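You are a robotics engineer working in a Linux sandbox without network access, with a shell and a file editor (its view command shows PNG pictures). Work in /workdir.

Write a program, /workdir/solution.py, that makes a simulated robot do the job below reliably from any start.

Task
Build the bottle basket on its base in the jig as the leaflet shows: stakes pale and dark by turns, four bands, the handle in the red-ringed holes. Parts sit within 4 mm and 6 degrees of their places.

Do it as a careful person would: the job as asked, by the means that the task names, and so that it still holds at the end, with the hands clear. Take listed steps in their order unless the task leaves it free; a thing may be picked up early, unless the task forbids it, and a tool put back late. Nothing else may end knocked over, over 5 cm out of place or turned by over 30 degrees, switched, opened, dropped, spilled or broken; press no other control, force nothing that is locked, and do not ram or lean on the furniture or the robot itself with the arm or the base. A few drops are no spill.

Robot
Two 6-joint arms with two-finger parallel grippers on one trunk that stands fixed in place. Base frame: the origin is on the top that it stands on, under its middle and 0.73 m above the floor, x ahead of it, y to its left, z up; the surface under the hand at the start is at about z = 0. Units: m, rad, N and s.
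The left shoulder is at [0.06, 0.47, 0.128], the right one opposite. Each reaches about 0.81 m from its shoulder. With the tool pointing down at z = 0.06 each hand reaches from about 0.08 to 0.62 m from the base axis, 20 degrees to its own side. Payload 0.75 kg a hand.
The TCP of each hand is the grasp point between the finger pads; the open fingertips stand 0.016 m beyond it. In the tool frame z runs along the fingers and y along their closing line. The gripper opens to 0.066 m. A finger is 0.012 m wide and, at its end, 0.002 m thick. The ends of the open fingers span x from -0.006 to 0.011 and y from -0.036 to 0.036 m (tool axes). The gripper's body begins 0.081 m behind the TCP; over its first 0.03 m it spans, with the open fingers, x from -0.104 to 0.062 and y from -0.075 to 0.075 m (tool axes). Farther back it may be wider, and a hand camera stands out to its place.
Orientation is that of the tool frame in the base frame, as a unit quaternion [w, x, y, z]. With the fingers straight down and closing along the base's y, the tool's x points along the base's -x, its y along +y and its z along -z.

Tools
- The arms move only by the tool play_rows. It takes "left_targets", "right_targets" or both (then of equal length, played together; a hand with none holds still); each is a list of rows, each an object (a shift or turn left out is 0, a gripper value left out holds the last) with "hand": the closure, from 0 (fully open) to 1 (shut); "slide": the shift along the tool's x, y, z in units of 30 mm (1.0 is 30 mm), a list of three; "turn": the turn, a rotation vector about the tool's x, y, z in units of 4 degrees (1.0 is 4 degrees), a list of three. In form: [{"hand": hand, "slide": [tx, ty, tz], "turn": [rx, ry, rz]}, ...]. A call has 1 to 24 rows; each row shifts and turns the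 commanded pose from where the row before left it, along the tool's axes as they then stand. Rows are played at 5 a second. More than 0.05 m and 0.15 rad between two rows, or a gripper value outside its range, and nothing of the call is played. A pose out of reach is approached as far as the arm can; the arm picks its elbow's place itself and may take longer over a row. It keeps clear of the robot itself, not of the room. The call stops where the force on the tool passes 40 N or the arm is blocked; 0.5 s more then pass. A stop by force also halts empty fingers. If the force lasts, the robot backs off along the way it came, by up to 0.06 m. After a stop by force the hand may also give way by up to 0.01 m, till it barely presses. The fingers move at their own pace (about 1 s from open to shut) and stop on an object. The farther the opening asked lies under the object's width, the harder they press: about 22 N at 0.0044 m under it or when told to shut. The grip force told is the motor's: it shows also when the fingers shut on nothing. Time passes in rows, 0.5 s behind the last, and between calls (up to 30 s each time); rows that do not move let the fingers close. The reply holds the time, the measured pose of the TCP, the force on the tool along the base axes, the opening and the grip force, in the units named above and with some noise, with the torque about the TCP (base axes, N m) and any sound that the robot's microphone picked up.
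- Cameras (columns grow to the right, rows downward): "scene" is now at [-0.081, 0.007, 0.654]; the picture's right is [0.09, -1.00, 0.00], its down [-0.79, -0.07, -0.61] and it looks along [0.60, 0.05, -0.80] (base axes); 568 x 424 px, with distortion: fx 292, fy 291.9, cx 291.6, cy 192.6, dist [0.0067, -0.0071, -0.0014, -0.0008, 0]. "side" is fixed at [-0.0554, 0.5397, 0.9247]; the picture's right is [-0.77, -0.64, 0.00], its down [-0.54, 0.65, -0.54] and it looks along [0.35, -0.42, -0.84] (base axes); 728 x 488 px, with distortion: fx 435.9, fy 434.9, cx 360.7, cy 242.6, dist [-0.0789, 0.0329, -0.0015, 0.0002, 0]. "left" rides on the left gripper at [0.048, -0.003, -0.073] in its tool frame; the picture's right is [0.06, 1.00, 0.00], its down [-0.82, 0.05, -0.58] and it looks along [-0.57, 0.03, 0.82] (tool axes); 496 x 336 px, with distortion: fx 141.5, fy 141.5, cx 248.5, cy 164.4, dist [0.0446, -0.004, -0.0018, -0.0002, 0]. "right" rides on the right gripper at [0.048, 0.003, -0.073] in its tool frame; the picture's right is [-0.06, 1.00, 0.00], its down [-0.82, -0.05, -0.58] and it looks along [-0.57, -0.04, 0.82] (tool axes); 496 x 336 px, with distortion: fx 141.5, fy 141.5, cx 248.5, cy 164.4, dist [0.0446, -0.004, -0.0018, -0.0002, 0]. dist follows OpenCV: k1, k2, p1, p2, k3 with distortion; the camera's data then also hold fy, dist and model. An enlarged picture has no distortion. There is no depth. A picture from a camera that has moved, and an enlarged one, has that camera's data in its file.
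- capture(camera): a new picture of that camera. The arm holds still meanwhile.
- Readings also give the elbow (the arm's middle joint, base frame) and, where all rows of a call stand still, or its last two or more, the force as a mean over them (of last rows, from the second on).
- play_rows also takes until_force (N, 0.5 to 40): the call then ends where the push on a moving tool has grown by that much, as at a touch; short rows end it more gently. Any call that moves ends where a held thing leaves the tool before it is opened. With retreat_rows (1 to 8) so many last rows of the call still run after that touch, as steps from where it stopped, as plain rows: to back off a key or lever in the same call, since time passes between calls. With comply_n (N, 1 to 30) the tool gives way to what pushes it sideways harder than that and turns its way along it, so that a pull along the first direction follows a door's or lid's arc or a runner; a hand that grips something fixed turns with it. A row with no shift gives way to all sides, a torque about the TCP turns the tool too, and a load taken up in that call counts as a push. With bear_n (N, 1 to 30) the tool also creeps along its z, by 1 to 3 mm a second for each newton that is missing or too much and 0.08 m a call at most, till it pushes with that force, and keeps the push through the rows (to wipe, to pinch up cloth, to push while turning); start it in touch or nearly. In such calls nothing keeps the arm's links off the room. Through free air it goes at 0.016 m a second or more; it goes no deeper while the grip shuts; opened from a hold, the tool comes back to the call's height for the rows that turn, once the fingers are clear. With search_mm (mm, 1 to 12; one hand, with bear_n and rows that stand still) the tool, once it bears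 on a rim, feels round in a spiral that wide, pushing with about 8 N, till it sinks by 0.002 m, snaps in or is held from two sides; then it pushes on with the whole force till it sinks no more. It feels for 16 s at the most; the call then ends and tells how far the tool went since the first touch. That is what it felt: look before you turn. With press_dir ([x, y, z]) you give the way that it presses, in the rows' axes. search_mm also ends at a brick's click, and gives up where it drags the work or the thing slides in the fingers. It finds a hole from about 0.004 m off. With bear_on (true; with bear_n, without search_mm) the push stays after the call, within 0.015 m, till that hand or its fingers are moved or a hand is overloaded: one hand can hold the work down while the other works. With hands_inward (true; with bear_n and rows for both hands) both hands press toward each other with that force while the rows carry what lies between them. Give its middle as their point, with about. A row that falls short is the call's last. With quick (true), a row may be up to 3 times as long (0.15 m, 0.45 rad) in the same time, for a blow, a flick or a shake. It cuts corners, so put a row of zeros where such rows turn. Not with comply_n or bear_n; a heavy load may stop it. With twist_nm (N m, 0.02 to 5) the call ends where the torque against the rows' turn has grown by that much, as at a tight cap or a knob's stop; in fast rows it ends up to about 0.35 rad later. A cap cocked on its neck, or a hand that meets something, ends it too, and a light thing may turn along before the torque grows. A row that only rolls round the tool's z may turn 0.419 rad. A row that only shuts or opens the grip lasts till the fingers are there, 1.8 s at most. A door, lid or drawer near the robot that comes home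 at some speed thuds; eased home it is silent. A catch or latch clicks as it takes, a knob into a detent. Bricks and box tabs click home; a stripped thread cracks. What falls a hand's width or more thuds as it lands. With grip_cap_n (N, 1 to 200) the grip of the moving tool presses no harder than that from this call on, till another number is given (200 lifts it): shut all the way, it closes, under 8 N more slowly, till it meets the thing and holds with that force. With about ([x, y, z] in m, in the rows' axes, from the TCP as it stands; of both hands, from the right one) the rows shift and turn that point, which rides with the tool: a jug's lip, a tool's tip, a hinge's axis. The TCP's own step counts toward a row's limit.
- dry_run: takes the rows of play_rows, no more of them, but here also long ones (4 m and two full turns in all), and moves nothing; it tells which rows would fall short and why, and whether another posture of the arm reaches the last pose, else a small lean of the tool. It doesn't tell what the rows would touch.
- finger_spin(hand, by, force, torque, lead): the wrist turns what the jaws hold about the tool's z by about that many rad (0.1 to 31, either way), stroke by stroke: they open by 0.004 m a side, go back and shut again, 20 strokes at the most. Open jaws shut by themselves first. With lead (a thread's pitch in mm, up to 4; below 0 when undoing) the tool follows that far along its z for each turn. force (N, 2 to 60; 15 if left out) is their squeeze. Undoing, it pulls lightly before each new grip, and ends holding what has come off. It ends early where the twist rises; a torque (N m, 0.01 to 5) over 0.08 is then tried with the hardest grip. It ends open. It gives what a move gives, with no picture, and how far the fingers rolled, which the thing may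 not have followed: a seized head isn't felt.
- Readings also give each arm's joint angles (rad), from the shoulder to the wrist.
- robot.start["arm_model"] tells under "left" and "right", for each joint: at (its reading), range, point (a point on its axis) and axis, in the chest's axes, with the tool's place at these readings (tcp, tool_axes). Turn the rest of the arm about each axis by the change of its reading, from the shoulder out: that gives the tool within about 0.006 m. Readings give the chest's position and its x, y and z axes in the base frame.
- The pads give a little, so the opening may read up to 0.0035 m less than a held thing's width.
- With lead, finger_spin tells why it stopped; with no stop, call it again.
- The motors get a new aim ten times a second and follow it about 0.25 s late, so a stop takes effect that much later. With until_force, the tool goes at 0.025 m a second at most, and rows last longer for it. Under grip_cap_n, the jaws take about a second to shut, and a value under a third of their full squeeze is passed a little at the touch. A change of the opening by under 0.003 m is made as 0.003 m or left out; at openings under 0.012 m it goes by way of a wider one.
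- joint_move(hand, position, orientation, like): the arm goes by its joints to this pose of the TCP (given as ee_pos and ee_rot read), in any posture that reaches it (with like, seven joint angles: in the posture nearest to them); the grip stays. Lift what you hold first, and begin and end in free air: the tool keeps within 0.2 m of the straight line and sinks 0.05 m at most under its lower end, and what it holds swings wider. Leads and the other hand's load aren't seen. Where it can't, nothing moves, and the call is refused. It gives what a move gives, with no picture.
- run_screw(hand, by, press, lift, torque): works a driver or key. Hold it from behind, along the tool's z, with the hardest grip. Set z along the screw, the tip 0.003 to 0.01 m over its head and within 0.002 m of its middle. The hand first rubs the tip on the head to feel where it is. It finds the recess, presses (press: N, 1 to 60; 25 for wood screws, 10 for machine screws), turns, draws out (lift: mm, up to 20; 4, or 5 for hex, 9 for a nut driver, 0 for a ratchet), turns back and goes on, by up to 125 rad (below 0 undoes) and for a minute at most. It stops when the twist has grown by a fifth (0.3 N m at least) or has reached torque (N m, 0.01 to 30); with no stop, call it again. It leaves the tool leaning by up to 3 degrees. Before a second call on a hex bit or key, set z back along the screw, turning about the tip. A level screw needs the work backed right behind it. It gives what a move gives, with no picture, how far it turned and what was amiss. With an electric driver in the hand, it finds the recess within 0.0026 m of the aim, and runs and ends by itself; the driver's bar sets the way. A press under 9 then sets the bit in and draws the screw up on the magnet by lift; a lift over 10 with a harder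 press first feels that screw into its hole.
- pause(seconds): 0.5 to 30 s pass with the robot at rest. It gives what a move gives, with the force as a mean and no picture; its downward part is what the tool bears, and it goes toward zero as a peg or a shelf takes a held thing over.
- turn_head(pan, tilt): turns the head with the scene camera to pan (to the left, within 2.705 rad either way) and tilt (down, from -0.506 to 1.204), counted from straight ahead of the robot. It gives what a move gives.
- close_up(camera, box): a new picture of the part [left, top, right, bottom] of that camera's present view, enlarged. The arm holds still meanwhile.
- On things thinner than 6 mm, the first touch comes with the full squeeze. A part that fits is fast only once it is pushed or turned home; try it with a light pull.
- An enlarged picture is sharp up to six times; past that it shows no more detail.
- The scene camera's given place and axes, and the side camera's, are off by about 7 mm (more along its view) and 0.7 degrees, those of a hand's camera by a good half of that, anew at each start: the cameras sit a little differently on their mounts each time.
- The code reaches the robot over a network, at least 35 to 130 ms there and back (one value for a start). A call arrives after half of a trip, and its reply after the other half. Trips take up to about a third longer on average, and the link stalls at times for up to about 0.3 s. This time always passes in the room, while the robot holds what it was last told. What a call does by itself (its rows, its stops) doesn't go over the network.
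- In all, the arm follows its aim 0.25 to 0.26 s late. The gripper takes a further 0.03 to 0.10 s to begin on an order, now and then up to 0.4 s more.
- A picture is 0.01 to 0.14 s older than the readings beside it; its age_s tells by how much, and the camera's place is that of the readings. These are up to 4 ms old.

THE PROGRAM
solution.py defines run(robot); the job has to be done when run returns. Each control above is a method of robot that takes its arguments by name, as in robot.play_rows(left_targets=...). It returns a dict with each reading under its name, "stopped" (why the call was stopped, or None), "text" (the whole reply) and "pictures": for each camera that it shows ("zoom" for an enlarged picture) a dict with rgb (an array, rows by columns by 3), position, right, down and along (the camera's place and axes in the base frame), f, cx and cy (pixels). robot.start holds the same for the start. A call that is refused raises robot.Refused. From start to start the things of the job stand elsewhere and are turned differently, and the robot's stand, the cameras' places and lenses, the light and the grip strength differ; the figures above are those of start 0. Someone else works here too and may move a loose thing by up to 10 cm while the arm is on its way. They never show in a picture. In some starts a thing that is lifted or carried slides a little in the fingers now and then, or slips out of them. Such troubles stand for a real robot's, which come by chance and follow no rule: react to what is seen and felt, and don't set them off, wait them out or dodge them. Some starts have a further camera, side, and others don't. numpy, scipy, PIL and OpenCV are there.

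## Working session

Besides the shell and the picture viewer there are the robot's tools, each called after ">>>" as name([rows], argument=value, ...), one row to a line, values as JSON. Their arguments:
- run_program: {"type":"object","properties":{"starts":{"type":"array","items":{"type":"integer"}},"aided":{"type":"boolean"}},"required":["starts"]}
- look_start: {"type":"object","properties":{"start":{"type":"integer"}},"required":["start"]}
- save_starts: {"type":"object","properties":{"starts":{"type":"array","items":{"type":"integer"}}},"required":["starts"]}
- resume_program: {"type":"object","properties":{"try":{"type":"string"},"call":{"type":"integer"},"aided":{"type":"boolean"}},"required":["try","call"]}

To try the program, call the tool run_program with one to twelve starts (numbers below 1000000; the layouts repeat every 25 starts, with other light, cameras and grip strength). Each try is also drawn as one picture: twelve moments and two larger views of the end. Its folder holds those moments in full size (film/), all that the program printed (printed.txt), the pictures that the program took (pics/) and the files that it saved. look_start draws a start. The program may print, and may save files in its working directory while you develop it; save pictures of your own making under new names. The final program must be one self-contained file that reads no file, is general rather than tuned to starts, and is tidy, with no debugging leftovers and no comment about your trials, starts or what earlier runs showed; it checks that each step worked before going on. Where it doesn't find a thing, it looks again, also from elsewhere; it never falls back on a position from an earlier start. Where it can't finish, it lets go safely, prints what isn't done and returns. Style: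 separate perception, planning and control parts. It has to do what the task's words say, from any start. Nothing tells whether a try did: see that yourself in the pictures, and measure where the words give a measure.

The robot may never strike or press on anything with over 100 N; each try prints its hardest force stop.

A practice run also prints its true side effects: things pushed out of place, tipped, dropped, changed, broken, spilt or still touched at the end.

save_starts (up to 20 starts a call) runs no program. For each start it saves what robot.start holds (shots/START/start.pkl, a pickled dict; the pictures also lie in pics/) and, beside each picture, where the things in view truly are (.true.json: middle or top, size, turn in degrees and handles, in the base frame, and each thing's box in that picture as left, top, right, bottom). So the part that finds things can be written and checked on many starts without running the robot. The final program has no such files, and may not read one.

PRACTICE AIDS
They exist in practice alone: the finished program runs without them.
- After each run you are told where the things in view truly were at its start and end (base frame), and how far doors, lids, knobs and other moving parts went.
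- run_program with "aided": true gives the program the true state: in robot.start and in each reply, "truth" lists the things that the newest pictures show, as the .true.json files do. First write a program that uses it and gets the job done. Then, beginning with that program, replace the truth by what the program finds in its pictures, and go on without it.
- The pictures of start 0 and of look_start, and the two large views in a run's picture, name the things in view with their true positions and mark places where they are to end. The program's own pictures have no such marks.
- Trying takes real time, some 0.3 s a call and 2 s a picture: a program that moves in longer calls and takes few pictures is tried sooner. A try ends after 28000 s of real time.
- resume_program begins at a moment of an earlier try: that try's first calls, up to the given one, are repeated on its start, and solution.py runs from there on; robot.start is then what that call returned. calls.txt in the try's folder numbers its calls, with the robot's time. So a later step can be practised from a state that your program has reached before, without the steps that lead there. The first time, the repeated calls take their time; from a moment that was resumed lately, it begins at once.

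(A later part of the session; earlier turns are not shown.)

View /workdir/v/a.png

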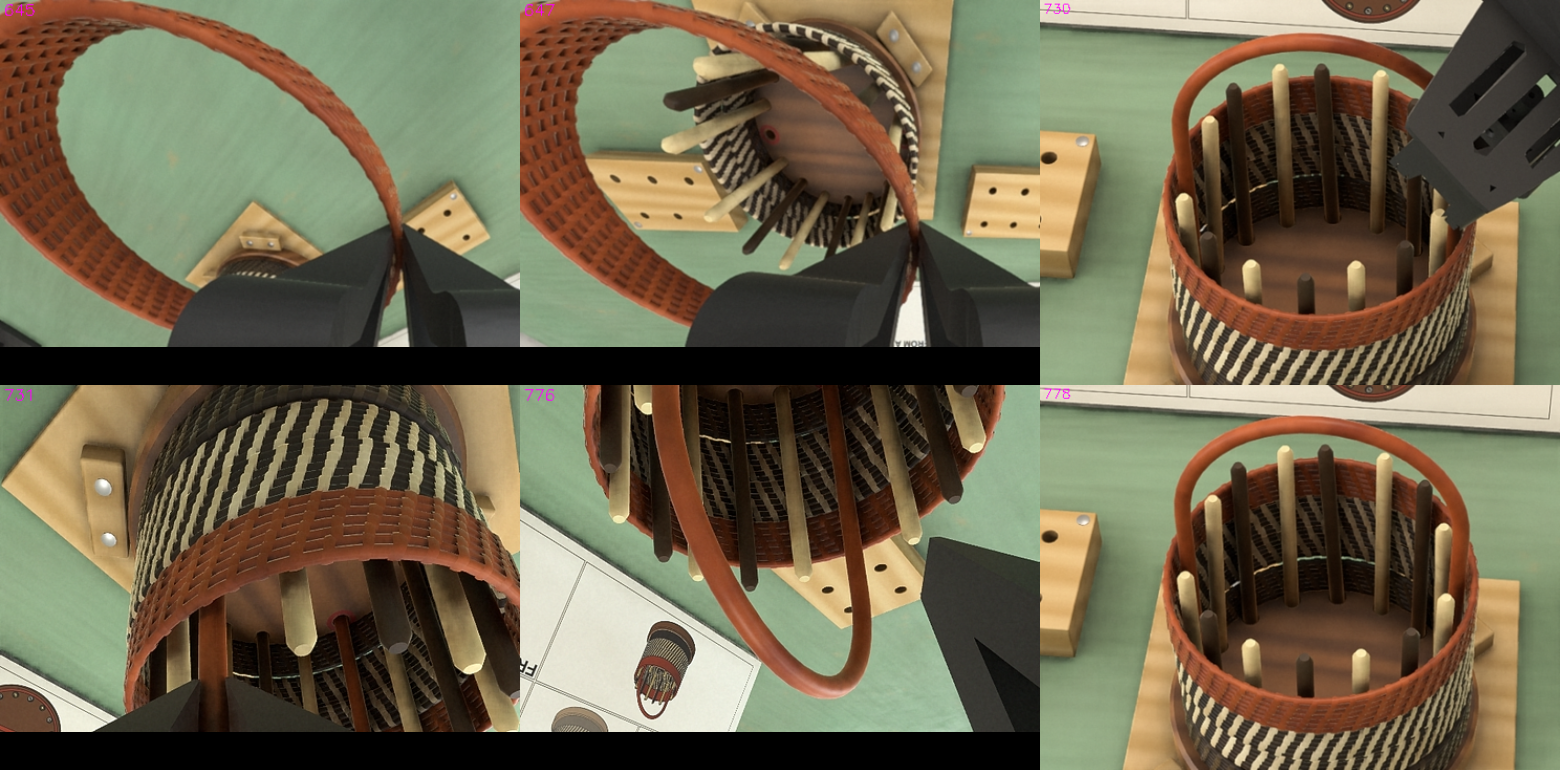

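```bash
cd /workdir && wc -l src/* && cat d.sh && cat src/10_geometry.py src/20_calibration.py
```

```text
  256 src/10_geometry.py
   88 src/20_calibration.py
  113 src/30_perception_base.py
  267 src/32_perception_rods.py
   88 src/34_perception_bands.py
  308 src/40_planning.py
  238 src/50_control.py
  582 src/60_job.py
 1940 total
# sh d.sh [run call]
cat src/[1-6]*.py dev_rec.py > solution.py
if [ -n "$1" ]; then echo "RESUME = ('$1', $2)" >> solution.py; else echo "RESUME = None" >> solution.py; fi
python3 -m pyflakes solution.py 2>/dev/null | head; python3 -c "import ast;ast.parse(open('solution.py').read())"
"""Builds the bottle basket in the leaflet's order: dark stakes, pale stakes, four bands, handle.

The head camera finds the parts. Each arm then learns its own errors by looking at the holes of
the base, and every part is measured in the fingers before it is set down.

Parts of this file: dimensions, geometry, calibration, perception, planning, control, the job.
Poses are 4 x 4 matrices, in metres, in a frame whose z = 0 is the table.
"""
import itertools
from dataclasses import dataclass
from functools import partial

import cv2
import numpy as np
from scipy import ndimage
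from scipy.optimize import least_squares
from scipy.spatial.transform import Rotation

# ======================================================================================
# Dimensions of the kit
# ======================================================================================

BASE_TOP = 0.026
BASE_RADIUS = 0.070
HOLE_CIRCLE = 0.058
HOLE_RADIUS = 0.0039
HOLE_PLANE = 0.0253             # where a bore begins, under its chamfer
HOLE_COUNT = 16
HANDLE_HOLES = (0, 8)           # the red-ringed ones
HOLE_FLOOR = 0.010
JIG_RADIUS = 0.125              # to its corners

STAKE_RADIUS = 0.0035           # the handle is made of the same rod
STAKE_LENGTH = 0.126
STAKE_TOP = HOLE_FLOOR + STAKE_LENGTH
STAKE_HOLES = {"dark": (2, 4, 6, 10, 12, 14), "pale": (1, 3, 5, 7, 9, 11, 13, 15)}
TAPER_LENGTH = 0.004
TAPER_WIDTH = 0.0015
RACK_TOP = 0.024
RACK_FLOOR = 0.006
RACK_PITCH = (0.040, 0.034)

BAND_RADIUS = 0.065             # to the middle of the wall
BAND_WALL = 0.003
BAND_OUTSIDE = BAND_RADIUS + BAND_WALL / 2
BAND_HEIGHT = 0.024
BAND_ORDER = ("black", "striped", "striped", "red")

LEG_LENGTH = 0.135              # of the handle, up to its half-round arch
HANDLE_SPAN = 2 * HOLE_CIRCLE
BLOCK_TOP = 0.034

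UP = np.array([0.0, 0.0, 1.0])


# ======================================================================================
# Geometry
# ======================================================================================

def unit(v):
    v = np.asarray(v, float)
    return v / np.linalg.norm(v, axis=-1, keepdims=True)


def turn(vector):
    """The rotation matrix of a rotation vector."""
    return cv2.Rodrigues(np.asarray(vector, float).reshape(3, 1))[0]


def turn_vector(matrix):
    return Rotation.from_matrix(matrix[:3, :3]).as_rotvec()


def pose(position=(0, 0, 0), rotation=None):
    result = np.eye(4)
    result[:3, 3] = position
    if rotation is not None:
        result[:3, :3] = rotation
    return result


def small_pose(six):
    """The pose made of a shift and a rotation vector."""
    return pose(six[:3], turn(six[3:6]))


def inverse(frame):
    return pose(-frame[:3, :3].T @ frame[:3, 3], frame[:3, :3].T)


def apply(frame, points):
    return np.asarray(points, float) @ frame[:3, :3].T + frame[:3, 3]


def shifted(frame, by):
    return pose(frame[:3, 3] + by, frame[:3, :3])


def blend(first, second, share):
    """The pose that lies this share of the way from the first pose to the second."""
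    rotation = first[:3, :3] @ turn(share * turn_vector(first[:3, :3].T @ second[:3, :3]))
    return pose(first[:3, 3] + share * (second[:3, 3] - first[:3, 3]), rotation)


def heading(angle):
    """Level unit vectors at these angles from the x axis."""
    angle = np.asarray(angle, float)
    return np.stack([np.cos(angle), np.sin(angle), np.zeros_like(angle)], axis=-1)


def bearing(vector):
    return float(np.arctan2(vector[1], vector[0]))


def wrapped(angle):
    return (angle + np.pi) % (2 * np.pi) - np.pi


def at_height(points, z):
    points = np.array(points, float)
    points[..., 2] = z
    return points


def level(vector):
    return at_height(vector, 0.0)


def circle(centre, radius, count=24, start=0.0):
    return np.asarray(centre) + radius * heading(start + np.arange(count) * 2 * np.pi / count)


def leaning(azimuth, lean):
    """Tool axes: fingers down, then leant towards the azimuth, with the camera underneath."""
    return turn(azimuth * UP) @ turn([0, -lean, 0]) @ np.diag([-1.0, 1.0, -1.0])


def segment_distance(points, starts, ends):
    """Distances from points (n) to segments (m), as an n x m array."""
    along = np.atleast_2d(ends) - np.atleast_2d(starts)
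    offset = np.atleast_2d(points)[:, None] - np.atleast_2d(starts)
    share = np.clip((offset * along).sum(-1) / np.maximum((along * along).sum(-1), 1e-12), 0, 1)
    return np.linalg.norm(offset - share[..., None] * along, axis=-1)


class View:
    """A picture together with its lens and the pose of its camera."""

    def __init__(self, picture, frame=None):
        self.picture = picture
        self.height, self.width = picture["rgb"].shape[:2]
        self.focal = np.array([picture["f"], picture.get("fy", picture["f"])], float)
        self.middle = np.array([picture["cx"], picture["cy"]], float)
        self.distortion = np.asarray(picture.get("dist", np.zeros(5)), float)
        axes = np.stack([picture["right"], picture["down"], picture["along"]], axis=1)
        self.given = pose(picture["position"], Rotation.from_matrix(axes).as_matrix())
        self.frame = self.given if frame is None else frame

    def placed(self, frame):
        return View(self.picture, frame)

    @property
    def eye(self):
        return self.frame[:3, 3]

    def project(self, points, frame=None):
        local = apply(inverse(self.frame if frame is None else frame), points)
        flat = local[..., :2] / np.maximum(local[..., 2:], 1e-3)
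        if self.distortion.any():
            k1, k2, p1, p2, _ = self.distortion
            x, y = flat[..., 0], flat[..., 1]
            r2 = np.minimum(x * x + y * y, 6.0)
            gain = 1 + k1 * r2 + k2 * r2 * r2
            flat = np.stack([x * gain + 2 * p1 * x * y + p2 * (r2 + 2 * x * x),
                             y * gain + 2 * p2 * x * y + p1 * (r2 + 2 * y * y)], axis=-1)
        return flat * self.focal + self.middle

    def shows(self, points, margin=1.0):
        pixels = self.project(points)
        limit = np.array([self.width, self.height]) - 1 - margin
        return ((pixels >= margin) & (pixels <= limit)).all(-1)

    def colours(self, points):
        """The colours seen where these points lie (the border's, outside the picture)."""
        pixels = self.project(points).astype(np.float32)
        rows = pixels.reshape(-1, pixels.shape[-2], 2)
        image = self.picture["rgb"].astype(np.float32)
        parts = [cv2.remap(image, rows[i:i + 30000], None, cv2.INTER_LINEAR,
                           borderMode=cv2.BORDER_REPLICATE) for i in range(0, len(rows), 30000)]
        return np.concatenate(parts).reshape(pixels.shape[:-1] + (3,))

    def box_around(self, points, least_zoom=6.0):
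        """A box inside the picture, of the picture's shape, that holds these points."""
        size = np.array([self.width, self.height], float)
        pixels = np.clip(self.project(points).reshape(-1, 2), 0, size)
        low, high = pixels.min(0), pixels.max(0)
        span = size * np.clip(((high - low) / size).max(), 1 / least_zoom, 1.0)
        corner = np.clip((low + high - span) / 2, 0, size - span)
        return [float(v) for v in (*corner, *(corner + span))]


def level_grid(centre, half_width, step):
    """Points of a level square, indexed by x and then by y."""
    ticks = np.arange(-round(half_width / step), round(half_width / step) + 1) * step
    x, y = np.meshgrid(ticks, ticks, indexing="ij")
    return np.asarray(centre) + np.stack([x, y, np.zeros_like(x)], axis=-1)


class Kinematics:
    """An arm as its motors read it."""

    JOINTS = [0, 1, 3, 4, 5, 6]     # the third of the seven listed joints does not move

    def __init__(self, model, chest):
        self.rest = np.array(model["at"])[self.JOINTS]
        self.limits = np.array(model["range"])[self.JOINTS]
        self.points = apply(chest, np.array(model["point"])[self.JOINTS])
        self.axes = unit(np.array(model["axis"])[self.JOINTS]) @ chest[:3, :3].T
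        tool_axes = Rotation.from_matrix(np.array(model["tool_axes"]).T).as_matrix()
        self.tool = chest @ pose(model["tcp"], tool_axes)
        self.shoulder = self.points[1]

    def links(self, joints):
        """The motion of each link away from the rest posture."""
        motion, motions = np.eye(4), []
        for point, axis, angle in zip(self.points, self.axes, joints - self.rest):
            rotation = turn(axis * angle)
            motion = motion @ pose(point - rotation @ point, rotation)
            motions.append(motion)
        return np.array(motions)

    def forward(self, joints):
        return self.links(joints)[-1] @ self.tool

    def skeleton(self, joints):
        """Points on the six joint axes, those axes, and the tool pose."""
        links = self.links(joints)
        points = np.einsum("nij,nj->ni", links[:, :3, :3], self.points) + links[:, :3, 3]
        return points, np.einsum("nij,nj->ni", links[:, :3, :3], self.axes), links[-1] @ self.tool

    def jacobian(self, joints, point=None):
        points, axes, tool = self.skeleton(joints)
        point = tool[:3, 3] if point is None else point
        return np.vstack([np.cross(axes, point - points).T, axes.T]), tool

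    def solve(self, target, seed):
        """Joint angles near the seed that reach the target, or None."""
        joints = np.array(seed, float)
        for _ in range(40):
            jacobian, tool = self.jacobian(joints)
            error = np.r_[target[:3, 3] - tool[:3, 3], turn_vector(target[:3, :3] @ tool[:3, :3].T)]
            if np.abs(error).max() < 1e-6:
                return joints
            step = np.linalg.solve(jacobian.T @ jacobian + 1e-6 * np.eye(6), jacobian.T @ error)
            joints += step * min(1.0, 0.4 / np.abs(step).max())
        return None


# ======================================================================================
# Calibration
# ======================================================================================

MARK_NOISE = 0.00015            # of a hole's measured centre


def mark_errors(view, frame, marks, seen):
    """How far the marks lie from where they were seen, in units of the noise."""
    distance = np.linalg.norm(marks - view.eye, axis=1, keepdims=True)
    error = (view.project(marks, frame) - view.project(seen)) / view.focal * distance / MARK_NOISE
    return softened(error.ravel())


def softened(error):
    """Errors rescaled so that far outliers weigh little in a least-squares fit."""
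    return np.sign(error) * np.sqrt(9.0 * np.log1p(error * error / 9.0))


class ArmModel:
    """Where a hand and its camera truly are for given joint readings.

    The unknowns are the joints' zero errors, the sag of shoulder and elbow, the camera's seat
    and the place of the arm's stand. Each picture of known marks refines them.
    """

    PRIOR = np.r_[[0.02] * 3, [0.05] * 3, [0.02] * 2, [0.004] * 3, [0.008] * 3,
                  0.02, 0.02, 0.002, 0.003, 0.003, 0.01]
    PLAY = np.r_[[0.0003] * 3, [0.001] * 3]      # what is left unexplained in any one posture

    def __init__(self, kinematics, camera_seat):
        self.kinematics = kinematics
        self.camera_seat = camera_seat
        self.values = np.zeros(len(self.PRIOR))
        self.weight = np.diag(1 / self.PRIOR)    # square root of the information matrix
        self.play = np.zeros(6)

    def tool(self, joints, values=None, play=None):
        values = self.values if values is None else values
        points = self.kinematics.skeleton(joints)[0]
        levers = np.linalg.norm((points[4] - points[1:3])[:, :2], axis=1)
        bent = joints + values[:6]
        bent[1:3] += values[6:8] * (levers - (0.45, 0.3))
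        stand = pose(self.kinematics.shoulder)
        placed = stand @ small_pose(values[14:20]) @ inverse(stand) @ self.kinematics.forward(bent)
        return placed @ small_pose(self.play if play is None else play)

    def seat(self, values=None):
        """The camera's pose in the tool frame."""
        return self.camera_seat @ small_pose((self.values if values is None else values)[8:14])

    def joints_for(self, target, seed):
        """The readings at which the tool is truly at the target, or None."""
        joints = np.array(seed, float)
        for _ in range(3):
            wanted = self.kinematics.forward(joints) @ inverse(self.tool(joints)) @ target
            joints = self.kinematics.solve(wanted, joints)
            if joints is None:
                return None
        return joints

    def learn(self, joints, view, marks, seen, keep=True):
        """Fits the model to marks seen by the hand camera; returns the corrected view."""
        count = len(self.values)

        def camera(x):
            return self.tool(joints, x[:count], x[count:]) @ self.seat(x[:count])

        def errors(x):
            return np.r_[self.weight @ (x[:count] - self.values), x[count:] / self.PLAY,
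                         mark_errors(view, camera(x), marks, seen)]

        fit = least_squares(errors, np.r_[self.values, self.play], x_scale=0.001, max_nfev=30)
        if keep:
            covariance = np.linalg.inv(fit.jac.T @ fit.jac)[:count, :count]
            self.weight = np.linalg.cholesky(np.linalg.inv(covariance)).T
            self.values, self.play = fit.x[:count], fit.x[count:]
        return view.placed(camera(fit.x))


def fit_fixed_camera(view, marks, seen):
    """The view moved so that the marks appear where they were seen."""
    def errors(x):
        return np.r_[x / np.r_[[0.03] * 3, [0.012] * 3],
                     mark_errors(view, view.frame @ small_pose(x), marks, seen)]
    return view.placed(view.frame @ small_pose(least_squares(errors, np.zeros(6), x_scale=0.001).x))
```

```bash
cd /workdir && cat src/30_perception_base.py src/32_perception_rods.py
```

```text
# ======================================================================================
# Perception: the base and its holes
# ======================================================================================

@dataclass
class Base:
    centre: np.ndarray
    angle: float                # of hole 0, a red-ringed one

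    @property
    def holes(self):
        return circle(at_height(self.centre, HOLE_PLANE), HOLE_CIRCLE, HOLE_COUNT, self.angle)

    @property
    def outline(self):
        return circle(at_height(self.centre, BASE_TOP), BASE_RADIUS + 0.008)


def disc_kernel(inner, outer):
    ticks = np.arange(-int(outer), int(outer) + 1)
    radius = np.hypot(*np.meshgrid(ticks, ticks))
    kernel = ((radius >= inner) & (radius <= outer)).astype(np.float32)
    return kernel / kernel.sum()


def mean_around(image, inner, outer):
    return cv2.filter2D(image.astype(np.float32), -1, disc_kernel(inner, outer))


def redness(colours):
    return np.log((colours[..., 0] + 8) / (colours[..., 1] + 8))


def best_peaks(score, count, apart):
    """The indices of the highest local maxima of an array."""
    peaks = np.argwhere(score == ndimage.maximum_filter(score, size=apart))
    return [tuple(p) for p in peaks[np.argsort(-score[tuple(peaks.T)])[:count]]]


def base_candidates(view, step=0.004):
    """Places on the table that look like the brown disc on its paler jig, best first."""
    grid = level_grid([0.3, 0.0, BASE_TOP], 0.5, step)
    red = redness(view.colours(grid)) * view.shows(grid)
    radius = BASE_RADIUS / step
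    score = mean_around(np.minimum(red, 0.6), 0, 0.85 * radius) \
        - 0.5 * mean_around(np.clip(red, 0, 0.6), 1.15 * radius, 1.3 * radius)
    return [grid[p] for p in best_peaks(score, 3, int(radius))]


def match_hole_ring(view, centre, angles, step=0.001):
    """Searches the base's plane for the ring of holes. Returns its holes as seen, and a score."""
    grid = level_grid(at_height(centre, HOLE_PLANE), 0.11, step)
    colours = view.colours(grid)
    around = mean_around(colours[..., 0], 5.5, 7.5)
    dark = np.clip(1 - mean_around(colours[..., 0], 0, 2.8) / (around + 5), 0, 0.6) * view.shows(grid)
    dark = cv2.GaussianBlur(cv2.dilate(dark.astype(np.float32), np.ones((3, 3))), (0, 0), 1.2)
    red = redness(colours)
    ringed = np.clip(mean_around(red, 5, 7) - mean_around(red, 9, 12), 0, 0.3) * (dark > 0.2)
    ringed = cv2.dilate(ringed.astype(np.float32), np.ones((5, 5)))
    middle, reach = len(grid) // 2, 42
    best = (-1.0, None)
    for angle, scale in itertools.product(angles, (0.93, 0.965, 1.0, 1.035, 1.07)):
        offsets = circle((0, 0, 0), HOLE_CIRCLE * scale, HOLE_COUNT, angle)
        windows = [np.s_[i - reach:i + reach + 1, j - reach:j + reach + 1]
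                   for i, j in middle + np.round(offsets[:, :2] / step).astype(int)]
        score = sum(dark[w] for w in windows) + 3 * sum(ringed[windows[k]] for k in HANDLE_HOLES)
        i, j = np.unravel_index(score.argmax(), score.shape)
        if score[i, j] > best[0]:
            best = (score[i, j], grid[middle + i - reach, middle + j - reach] + offsets)
    return best[1], best[0] / HOLE_COUNT


def locate_hole(view, guess, tolerance, step=0.00025):
    """The centre of the round, dark bore near the guess, or None."""
    grid = level_grid(guess, HOLE_RADIUS + tolerance + 0.002, step)
    red = cv2.GaussianBlur(view.colours(grid)[..., 0], (0, 0), 1.0)
    wood, bore = np.percentile(red, 65), np.percentile(red, 4)
    if bore > 0.5 * wood:
        return None
    limit = 0.62 * bore + 0.38 * wood
    labels, count = ndimage.label(ndimage.binary_fill_holes(red < limit))
    for label in range(1, count + 1):
        blob = labels == label
        points = grid[blob]
        area = len(points) * step ** 2 / (np.pi * HOLE_RADIUS ** 2)
        if not 0.6 < area < 1.4 or not view.shows(points, margin=2).all():
            continue
        centre = points.mean(0)
        roundness = np.linalg.norm(points - centre, axis=1).max() / (HOLE_RADIUS * np.sqrt(area))
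        if roundness < 1.2 and np.linalg.norm(centre - guess) < tolerance:
            return centre
    return None


def locate_holes(view, holes, guesses, tolerance):
    """Those of the holes that show near their guesses, and where they show."""
    found = [(hole, locate_hole(view, guess, tolerance)) for hole, guess in zip(holes, guesses)]
    found = [(hole, seen) for hole, seen in found if seen is not None]
    return np.array([f[0] for f in found]).reshape(-1, 3), np.array([f[1] for f in found]).reshape(-1, 3)


def find_base(view, guess):
    """The base in an enlarged picture and the camera levelled by it, or None."""
    ring, score = match_hole_ring(view, guess, np.radians(np.arange(0, 180, 2.5)))
    if score < 0.3:
        return None
    base = Base(at_height(ring.mean(0), BASE_TOP), bearing(ring[0] - ring[8]))
    marks, seen = locate_holes(view, base.holes, ring, 0.005)
    if len(marks) < 12:
        return None
    return base, fit_fixed_camera(view, marks, seen)


# ======================================================================================
# Perception: rods (stakes and the handle's legs)
# ======================================================================================

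CLEAR = 0.3                     # the least score of an edge that is believed


@dataclass
class Sighting:
    """A point of a part, given in the part's frame, was seen to lie on a plane."""
    point: np.ndarray
    through: np.ndarray
    normal: np.ndarray
    noise: float


def fit_part(guess, spread, sightings):
    """The pose near the guess that best explains the sightings, and the misfit in sigmas."""
    def errors(x):
        frame = guess @ small_pose(x)
        return np.r_[x / spread, [(apply(frame, s.point) - s.through) @ s.normal / s.noise
                                  for s in sightings]]
    fit = least_squares(errors, np.zeros(6), x_scale=0.001)
    return guess @ small_pose(fit.x), float(np.linalg.norm(fit.fun))


def slopes(view, grid, axis, step):
    """The change of log colour per millimetre along one axis of a grid of points."""
    image = np.log(view.colours(grid) + 12)
    return ndimage.gaussian_filter1d(image, 0.00025 / step, axis=axis, order=1) * 0.001 / step


def edge_score(slope):
    """From 0 for no edge towards 1 for a strong one."""
    strength = np.linalg.norm(slope, axis=-1)
    return strength / (strength + 0.2)


def ticks_within(reach, step):
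    return np.arange(-round(reach / step), round(reach / step) + 1) * step


def greenness(colours):
    """From 0 for wood and bands to 1 for the table."""
    return np.clip((-0.05 - redness(colours)) / 0.1, 0, 1)


def sight_rod(view, frame, line, slack, step=0.0001):
    """Traces a rod along points of its axis, whose two ends may each be off by their slack.

    Returns the sightings of these ends and how clearly both flanks showed, from 0 to 1.
    """
    points = apply(frame, line)
    across = unit(np.cross(np.gradient(points, axis=0), points - view.eye))
    shown = view.shows(points, margin=3)
    if shown.mean() < 0.35:
        return [], 0.0
    shares = np.linspace(0, 1, len(line))[shown]
    offsets = ticks_within(max(slack) + STAKE_RADIUS + 0.001, step)
    strip = points[shown, None] + offsets[:, None] * across[shown, None]
    edges = edge_score(slopes(view, strip, 1, step))
    width = round(STAKE_RADIUS / step)
    one, other = np.roll(edges, width, axis=1), np.roll(edges, -width, axis=1)
    flanks = (one + other + 2 * np.minimum(one, other)) / 4 - 0.5 * edges - 0.5 * greenness(view.colours(strip))
    first, last = np.meshgrid(*[ticks_within(s, step) for s in slack], indexing="ij")
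    columns = np.round((first[..., None] + shares * (last - first)[..., None] - offsets[0]) / step)
    score = flanks[np.arange(len(shares)), columns.astype(int)].mean(-1)
    best = np.unravel_index(score.argmax(), score.shape)
    seen = points + np.linspace(first[best], last[best], len(line))[:, None] * across
    normals = unit(np.cross(np.gradient(seen, axis=0), seen - view.eye))
    return [Sighting(line[k], view.eye, normals[k], 0.0002) for k in (0, -1)], float(score[best])


def end_outline(sine, radius):
    """Points and normals round a rod's tapered end, whose axis meets the view at this sine."""
    cosine = np.sqrt(max(1 - sine * sine, 0.01))
    angles = np.linspace(-np.pi / 2, np.pi / 2, 61)
    normals = np.stack([np.cos(angles), np.sin(angles)], axis=1)
    ellipse = unit(normals * (cosine, 1)) * (cosine, 1)
    rings = np.array([(radius - TAPER_WIDTH) * ellipse, radius * ellipse - (TAPER_LENGTH * sine, 0)])
    points = rings[(rings * normals).sum(-1).argmax(0), np.arange(len(angles))]
    points = np.vstack([points[0] - (0.002, 0), points, points[-1] - (0.002, 0)])
    lengths = np.r_[0, np.cumsum(np.linalg.norm(np.diff(points, axis=0), axis=1) + 1e-9)]
    stations = np.linspace(0, lengths[-1], 33)
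    points = np.stack([np.interp(stations, lengths, column) for column in points.T], axis=1)
    return points, unit(np.gradient(points, axis=0))[:, ::-1] * (1, -1)


def sight_end(view, frame, end, outward, slack, radius=STAKE_RADIUS, step=0.0001):
    """Finds where a traced rod ends. Returns the sighting and how clearly it showed."""
    centre, axis = apply(frame, end), frame[:3, :3] @ outward
    ray = unit(centre - view.eye)
    across = unit(np.cross(axis, ray))
    along = np.cross(ray, across)
    lengths, widths = ticks_within(slack + 0.012, step), ticks_within(radius + 0.001, step)
    grid = centre + lengths[:, None, None] * along + widths[:, None] * across
    lengthwise, crosswise = slopes(view, grid, 0, step), slopes(view, grid, 1, step)
    shifts = ticks_within(slack, step)

    def edges_at(points, normals):
        rows = np.round((shifts[:, None] + points[:, 0] - lengths[0]) / step).astype(int)
        columns = np.round((points[:, 1] - widths[0]) / step).astype(int)
        return edge_score(lengthwise[rows, columns] * normals[:, :1]
                          + crosswise[rows, columns] * normals[:, 1:])

    inside = np.stack([np.arange(-0.011, -0.004, 0.0003), np.zeros(24)], axis=1)
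    score = edges_at(*end_outline(axis @ along, radius)).mean(1) \
        - 0.5 * edges_at(inside, np.tile([1.0, 0.0], (len(inside), 1))).max(1)
    score[~view.shows(centre + (shifts[:, None] + 0.002) * along)] = 0.0
    seen = centre + shifts[score.argmax()] * along
    return [Sighting(end, view.eye, unit(np.cross(seen - view.eye, across)), 0.0003)], float(score.max())


@dataclass
class Rod:
    """A stretch of a part's rod that a picture may show."""
    line: np.ndarray
    slack: tuple

    def sight(self, view, frame):
        return sight_rod(view, frame, self.line, self.slack)


@dataclass
class End:
    """An end of a part's rod that a picture may show."""
    point: np.ndarray
    outward: np.ndarray
    slack: float

    def sight(self, view, frame):
        return sight_end(view, frame, self.point, self.outward, self.slack)


@dataclass
class Measurement:
    frame: np.ndarray
    scores: np.ndarray          # how clearly each feature showed
    misfit: float               # in sigmas

    def shows(self, features=slice(None)):
        return bool((self.scores[features] > CLEAR).all() and self.misfit < 7)


def measure_part(guess, spread, looks):
    """Fits a part to its features, one after the other. Each look is (view, features, noise gain)."""
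    frame, misfit, sightings, scores = guess, 0.0, [], []
    for view, features, gain in looks:
        for feature in features:
            seen, score = feature.sight(view, frame)
            scores.append(score)
            if score > CLEAR:
                sightings += [Sighting(s.point, s.through, s.normal, gain * s.noise) for s in seen]
                frame, misfit = fit_part(guess, np.asarray(spread), sightings)
    return Measurement(frame, np.array(scores), misfit)


# A stake's frame lies in its top. The handle's lies in the top of one leg, with x towards the other.
TOP = np.zeros(3)
TIP = -STAKE_LENGTH * UP
HANDLE_TIPS = np.array([(0, 0, -LEG_LENGTH), (HANDLE_SPAN, 0, -LEG_LENGTH)])


def shaft(upper, lower, x=0.0):
    """Points of a stake's or leg's axis between two depths below its top."""
    return np.linspace((x, 0, -upper), (x, 0, -lower), 40)


def arch(first, last, count=30):
    """Points of the handle's arch between two angles, in degrees."""
    angles = np.radians(np.linspace(first, last, count))
    return HOLE_CIRCLE * np.stack([1 - np.cos(angles), np.zeros(count), np.sin(angles)], axis=1)


def standing_handle(foot, other_foot):
    """The frame of the handle in its block."""
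    return pose(at_height(foot, RACK_FLOOR + LEG_LENGTH), turn(bearing(other_foot - foot) * UP))


SHADES = {
    "dark": lambda colours: -np.log(colours.sum(-1) + 30),
    "pale": lambda colours: 3 * np.log(colours[..., 0] + 30) - 2 * np.log(colours[..., 2] + 30),
    "handle": redness,
}
UPRIGHT_HEIGHTS = {             # from and to which height a rod shows, and where it must not
    "dark": (0.032, 0.128, (0.006, 0.016, 0.139, 0.148)),
    "pale": (0.050, 0.128, (0.139, 0.148)),
    "handle": (0.040, 0.130, (0.015, 0.026)),
}
UPRIGHT_PATTERNS = {
    "dark": np.array([(x, y, 0) for x in (-0.5, 0.5) for y in (-1, 0, 1)]) * (*RACK_PITCH, 0),
    "pale": np.array([(x, y, 0) for x in (-0.5, 0.5) for y in (-1.5, -0.5, 0.5, 1.5)]) * (*RACK_PITCH, 0),
    "handle": np.array([(0, -HOLE_CIRCLE, 0), (0, HOLE_CIRCLE, 0)]),
}


def upright_score(view, grid, shade, heights):
    """For each place of a level grid, how much it looks as if a rod of this shade stood there."""
    aside = 1.8 * STAKE_RADIUS * unit(np.cross(UP, grid - view.eye))
    total = 0.0
    for z in heights:
        points = at_height(grid, z)
        middle, left, right = (SHADES[shade](view.colours(points + k * aside)) for k in (0, -1, 1))
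        total = total + np.clip((middle - np.maximum(left, right)) / 0.25, 0, 1) * view.shows(points)
    return total / len(heights)


def match_pattern(score, grid, pattern, angles):
    """The places, in a rigid level pattern, with the best mean score, and that score."""
    step = grid[1, 0, 0] - grid[0, 0, 0]
    best = (-np.inf, None)
    for angle in angles:
        offsets = pattern @ turn(angle * UP).T
        total = sum(ndimage.shift(score, -np.round(offset[:2] / step), order=0) for offset in offsets)
        peak = np.unravel_index(total.argmax(), total.shape)
        if total[peak] > best[0]:
            best = (total[peak], grid[peak] + offsets)
    return best[1], best[0] / len(pattern)


def find_uprights(view, centre, reach, step, shade):
    """The feet of the stakes in a rack, or of the handle in its block, and a score."""
    grid = level_grid(at_height(centre, 0.0), reach, step)
    low, high, beyond = UPRIGHT_HEIGHTS[shade]
    score = upright_score(view, grid, shade, np.linspace(low, high, 9)) \
        - 0.4 * upright_score(view, grid, shade, beyond)
    on_wood = redness(view.colours(at_height(grid, RACK_TOP))) > np.median(redness(view.colours(grid))) + 0.2
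    score += 0.3 * mean_around(on_wood, 0, 0.012 / step)
    score = ndimage.uniform_filter(ndimage.maximum_filter(score, size=2 if step > 0.002 else 3), size=3)
    return match_pattern(score, grid, UPRIGHT_PATTERNS[shade], np.radians(np.arange(-90, 90, 3)))


def find_stake_top(view, hole, shade, wood, step=0.00015):
    """Where the top of a stake is that stands loosely in this hole, and how clearly it showed."""
    centre = at_height(hole, STAKE_TOP)
    ray = unit(centre - view.eye)
    across = unit(np.cross(UP, ray))
    along = np.cross(ray, across)
    lengths, widths = ticks_within(0.028, step), ticks_within(0.014, step)
    grid = centre + lengths[:, None, None] * along + widths[:, None] * across
    lengthwise, crosswise = slopes(view, grid, 0, step), slopes(view, grid, 1, step)
    colours = view.colours(grid)
    brightness = np.log((colours[..., 1] + 10) / (wood[1] + 10)) * (1 if shade == "pale" else -1)
    likeness = np.clip(brightness / 0.2, -1, 1) - 2 * greenness(colours)
    leans = level_grid((0, 0, 0), 0.009, 0.0003).reshape(-1, 3)
    leans = leans[np.linalg.norm(leans, axis=1) < 0.009]

    def cells(points):
        shares = 1 + points[:, 0] / (UP @ along) / STAKE_LENGTH
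        rows = points[:, 0] + np.outer(leans @ along, shares) - lengths[0]
        columns = points[:, 1] + np.outer(leans @ across, shares) - widths[0]
        return np.round(rows / step).astype(int), np.round(columns / step).astype(int)

    def edges_at(points, normals):
        where = cells(points)
        return edge_score(lengthwise[where] * normals[:, :1] + crosswise[where] * normals[:, 1:]).mean(1)

    shaft = np.linspace(-0.010, -0.004, 8)
    flanks = np.array([(a, side * STAKE_RADIUS) for a in shaft for side in (-1, 1)])
    inside = np.array([(a, side * 0.002) for a in (*shaft, -0.003, -0.002) for side in (-1, 0, 1)])
    score = 0.6 * edges_at(*end_outline(UP @ along, STAKE_RADIUS)) \
        + 0.4 * edges_at(flanks, np.tile([0.0, 1.0], (len(flanks), 1))) \
        - 0.3 * edges_at(inside[:-6], np.tile([1.0, 0.0], (len(inside) - 6, 1))) \
        + 0.3 * (likeness[cells(inside)].mean(1) - 1)
    return centre + leans[score.argmax()], float(score.max())
```

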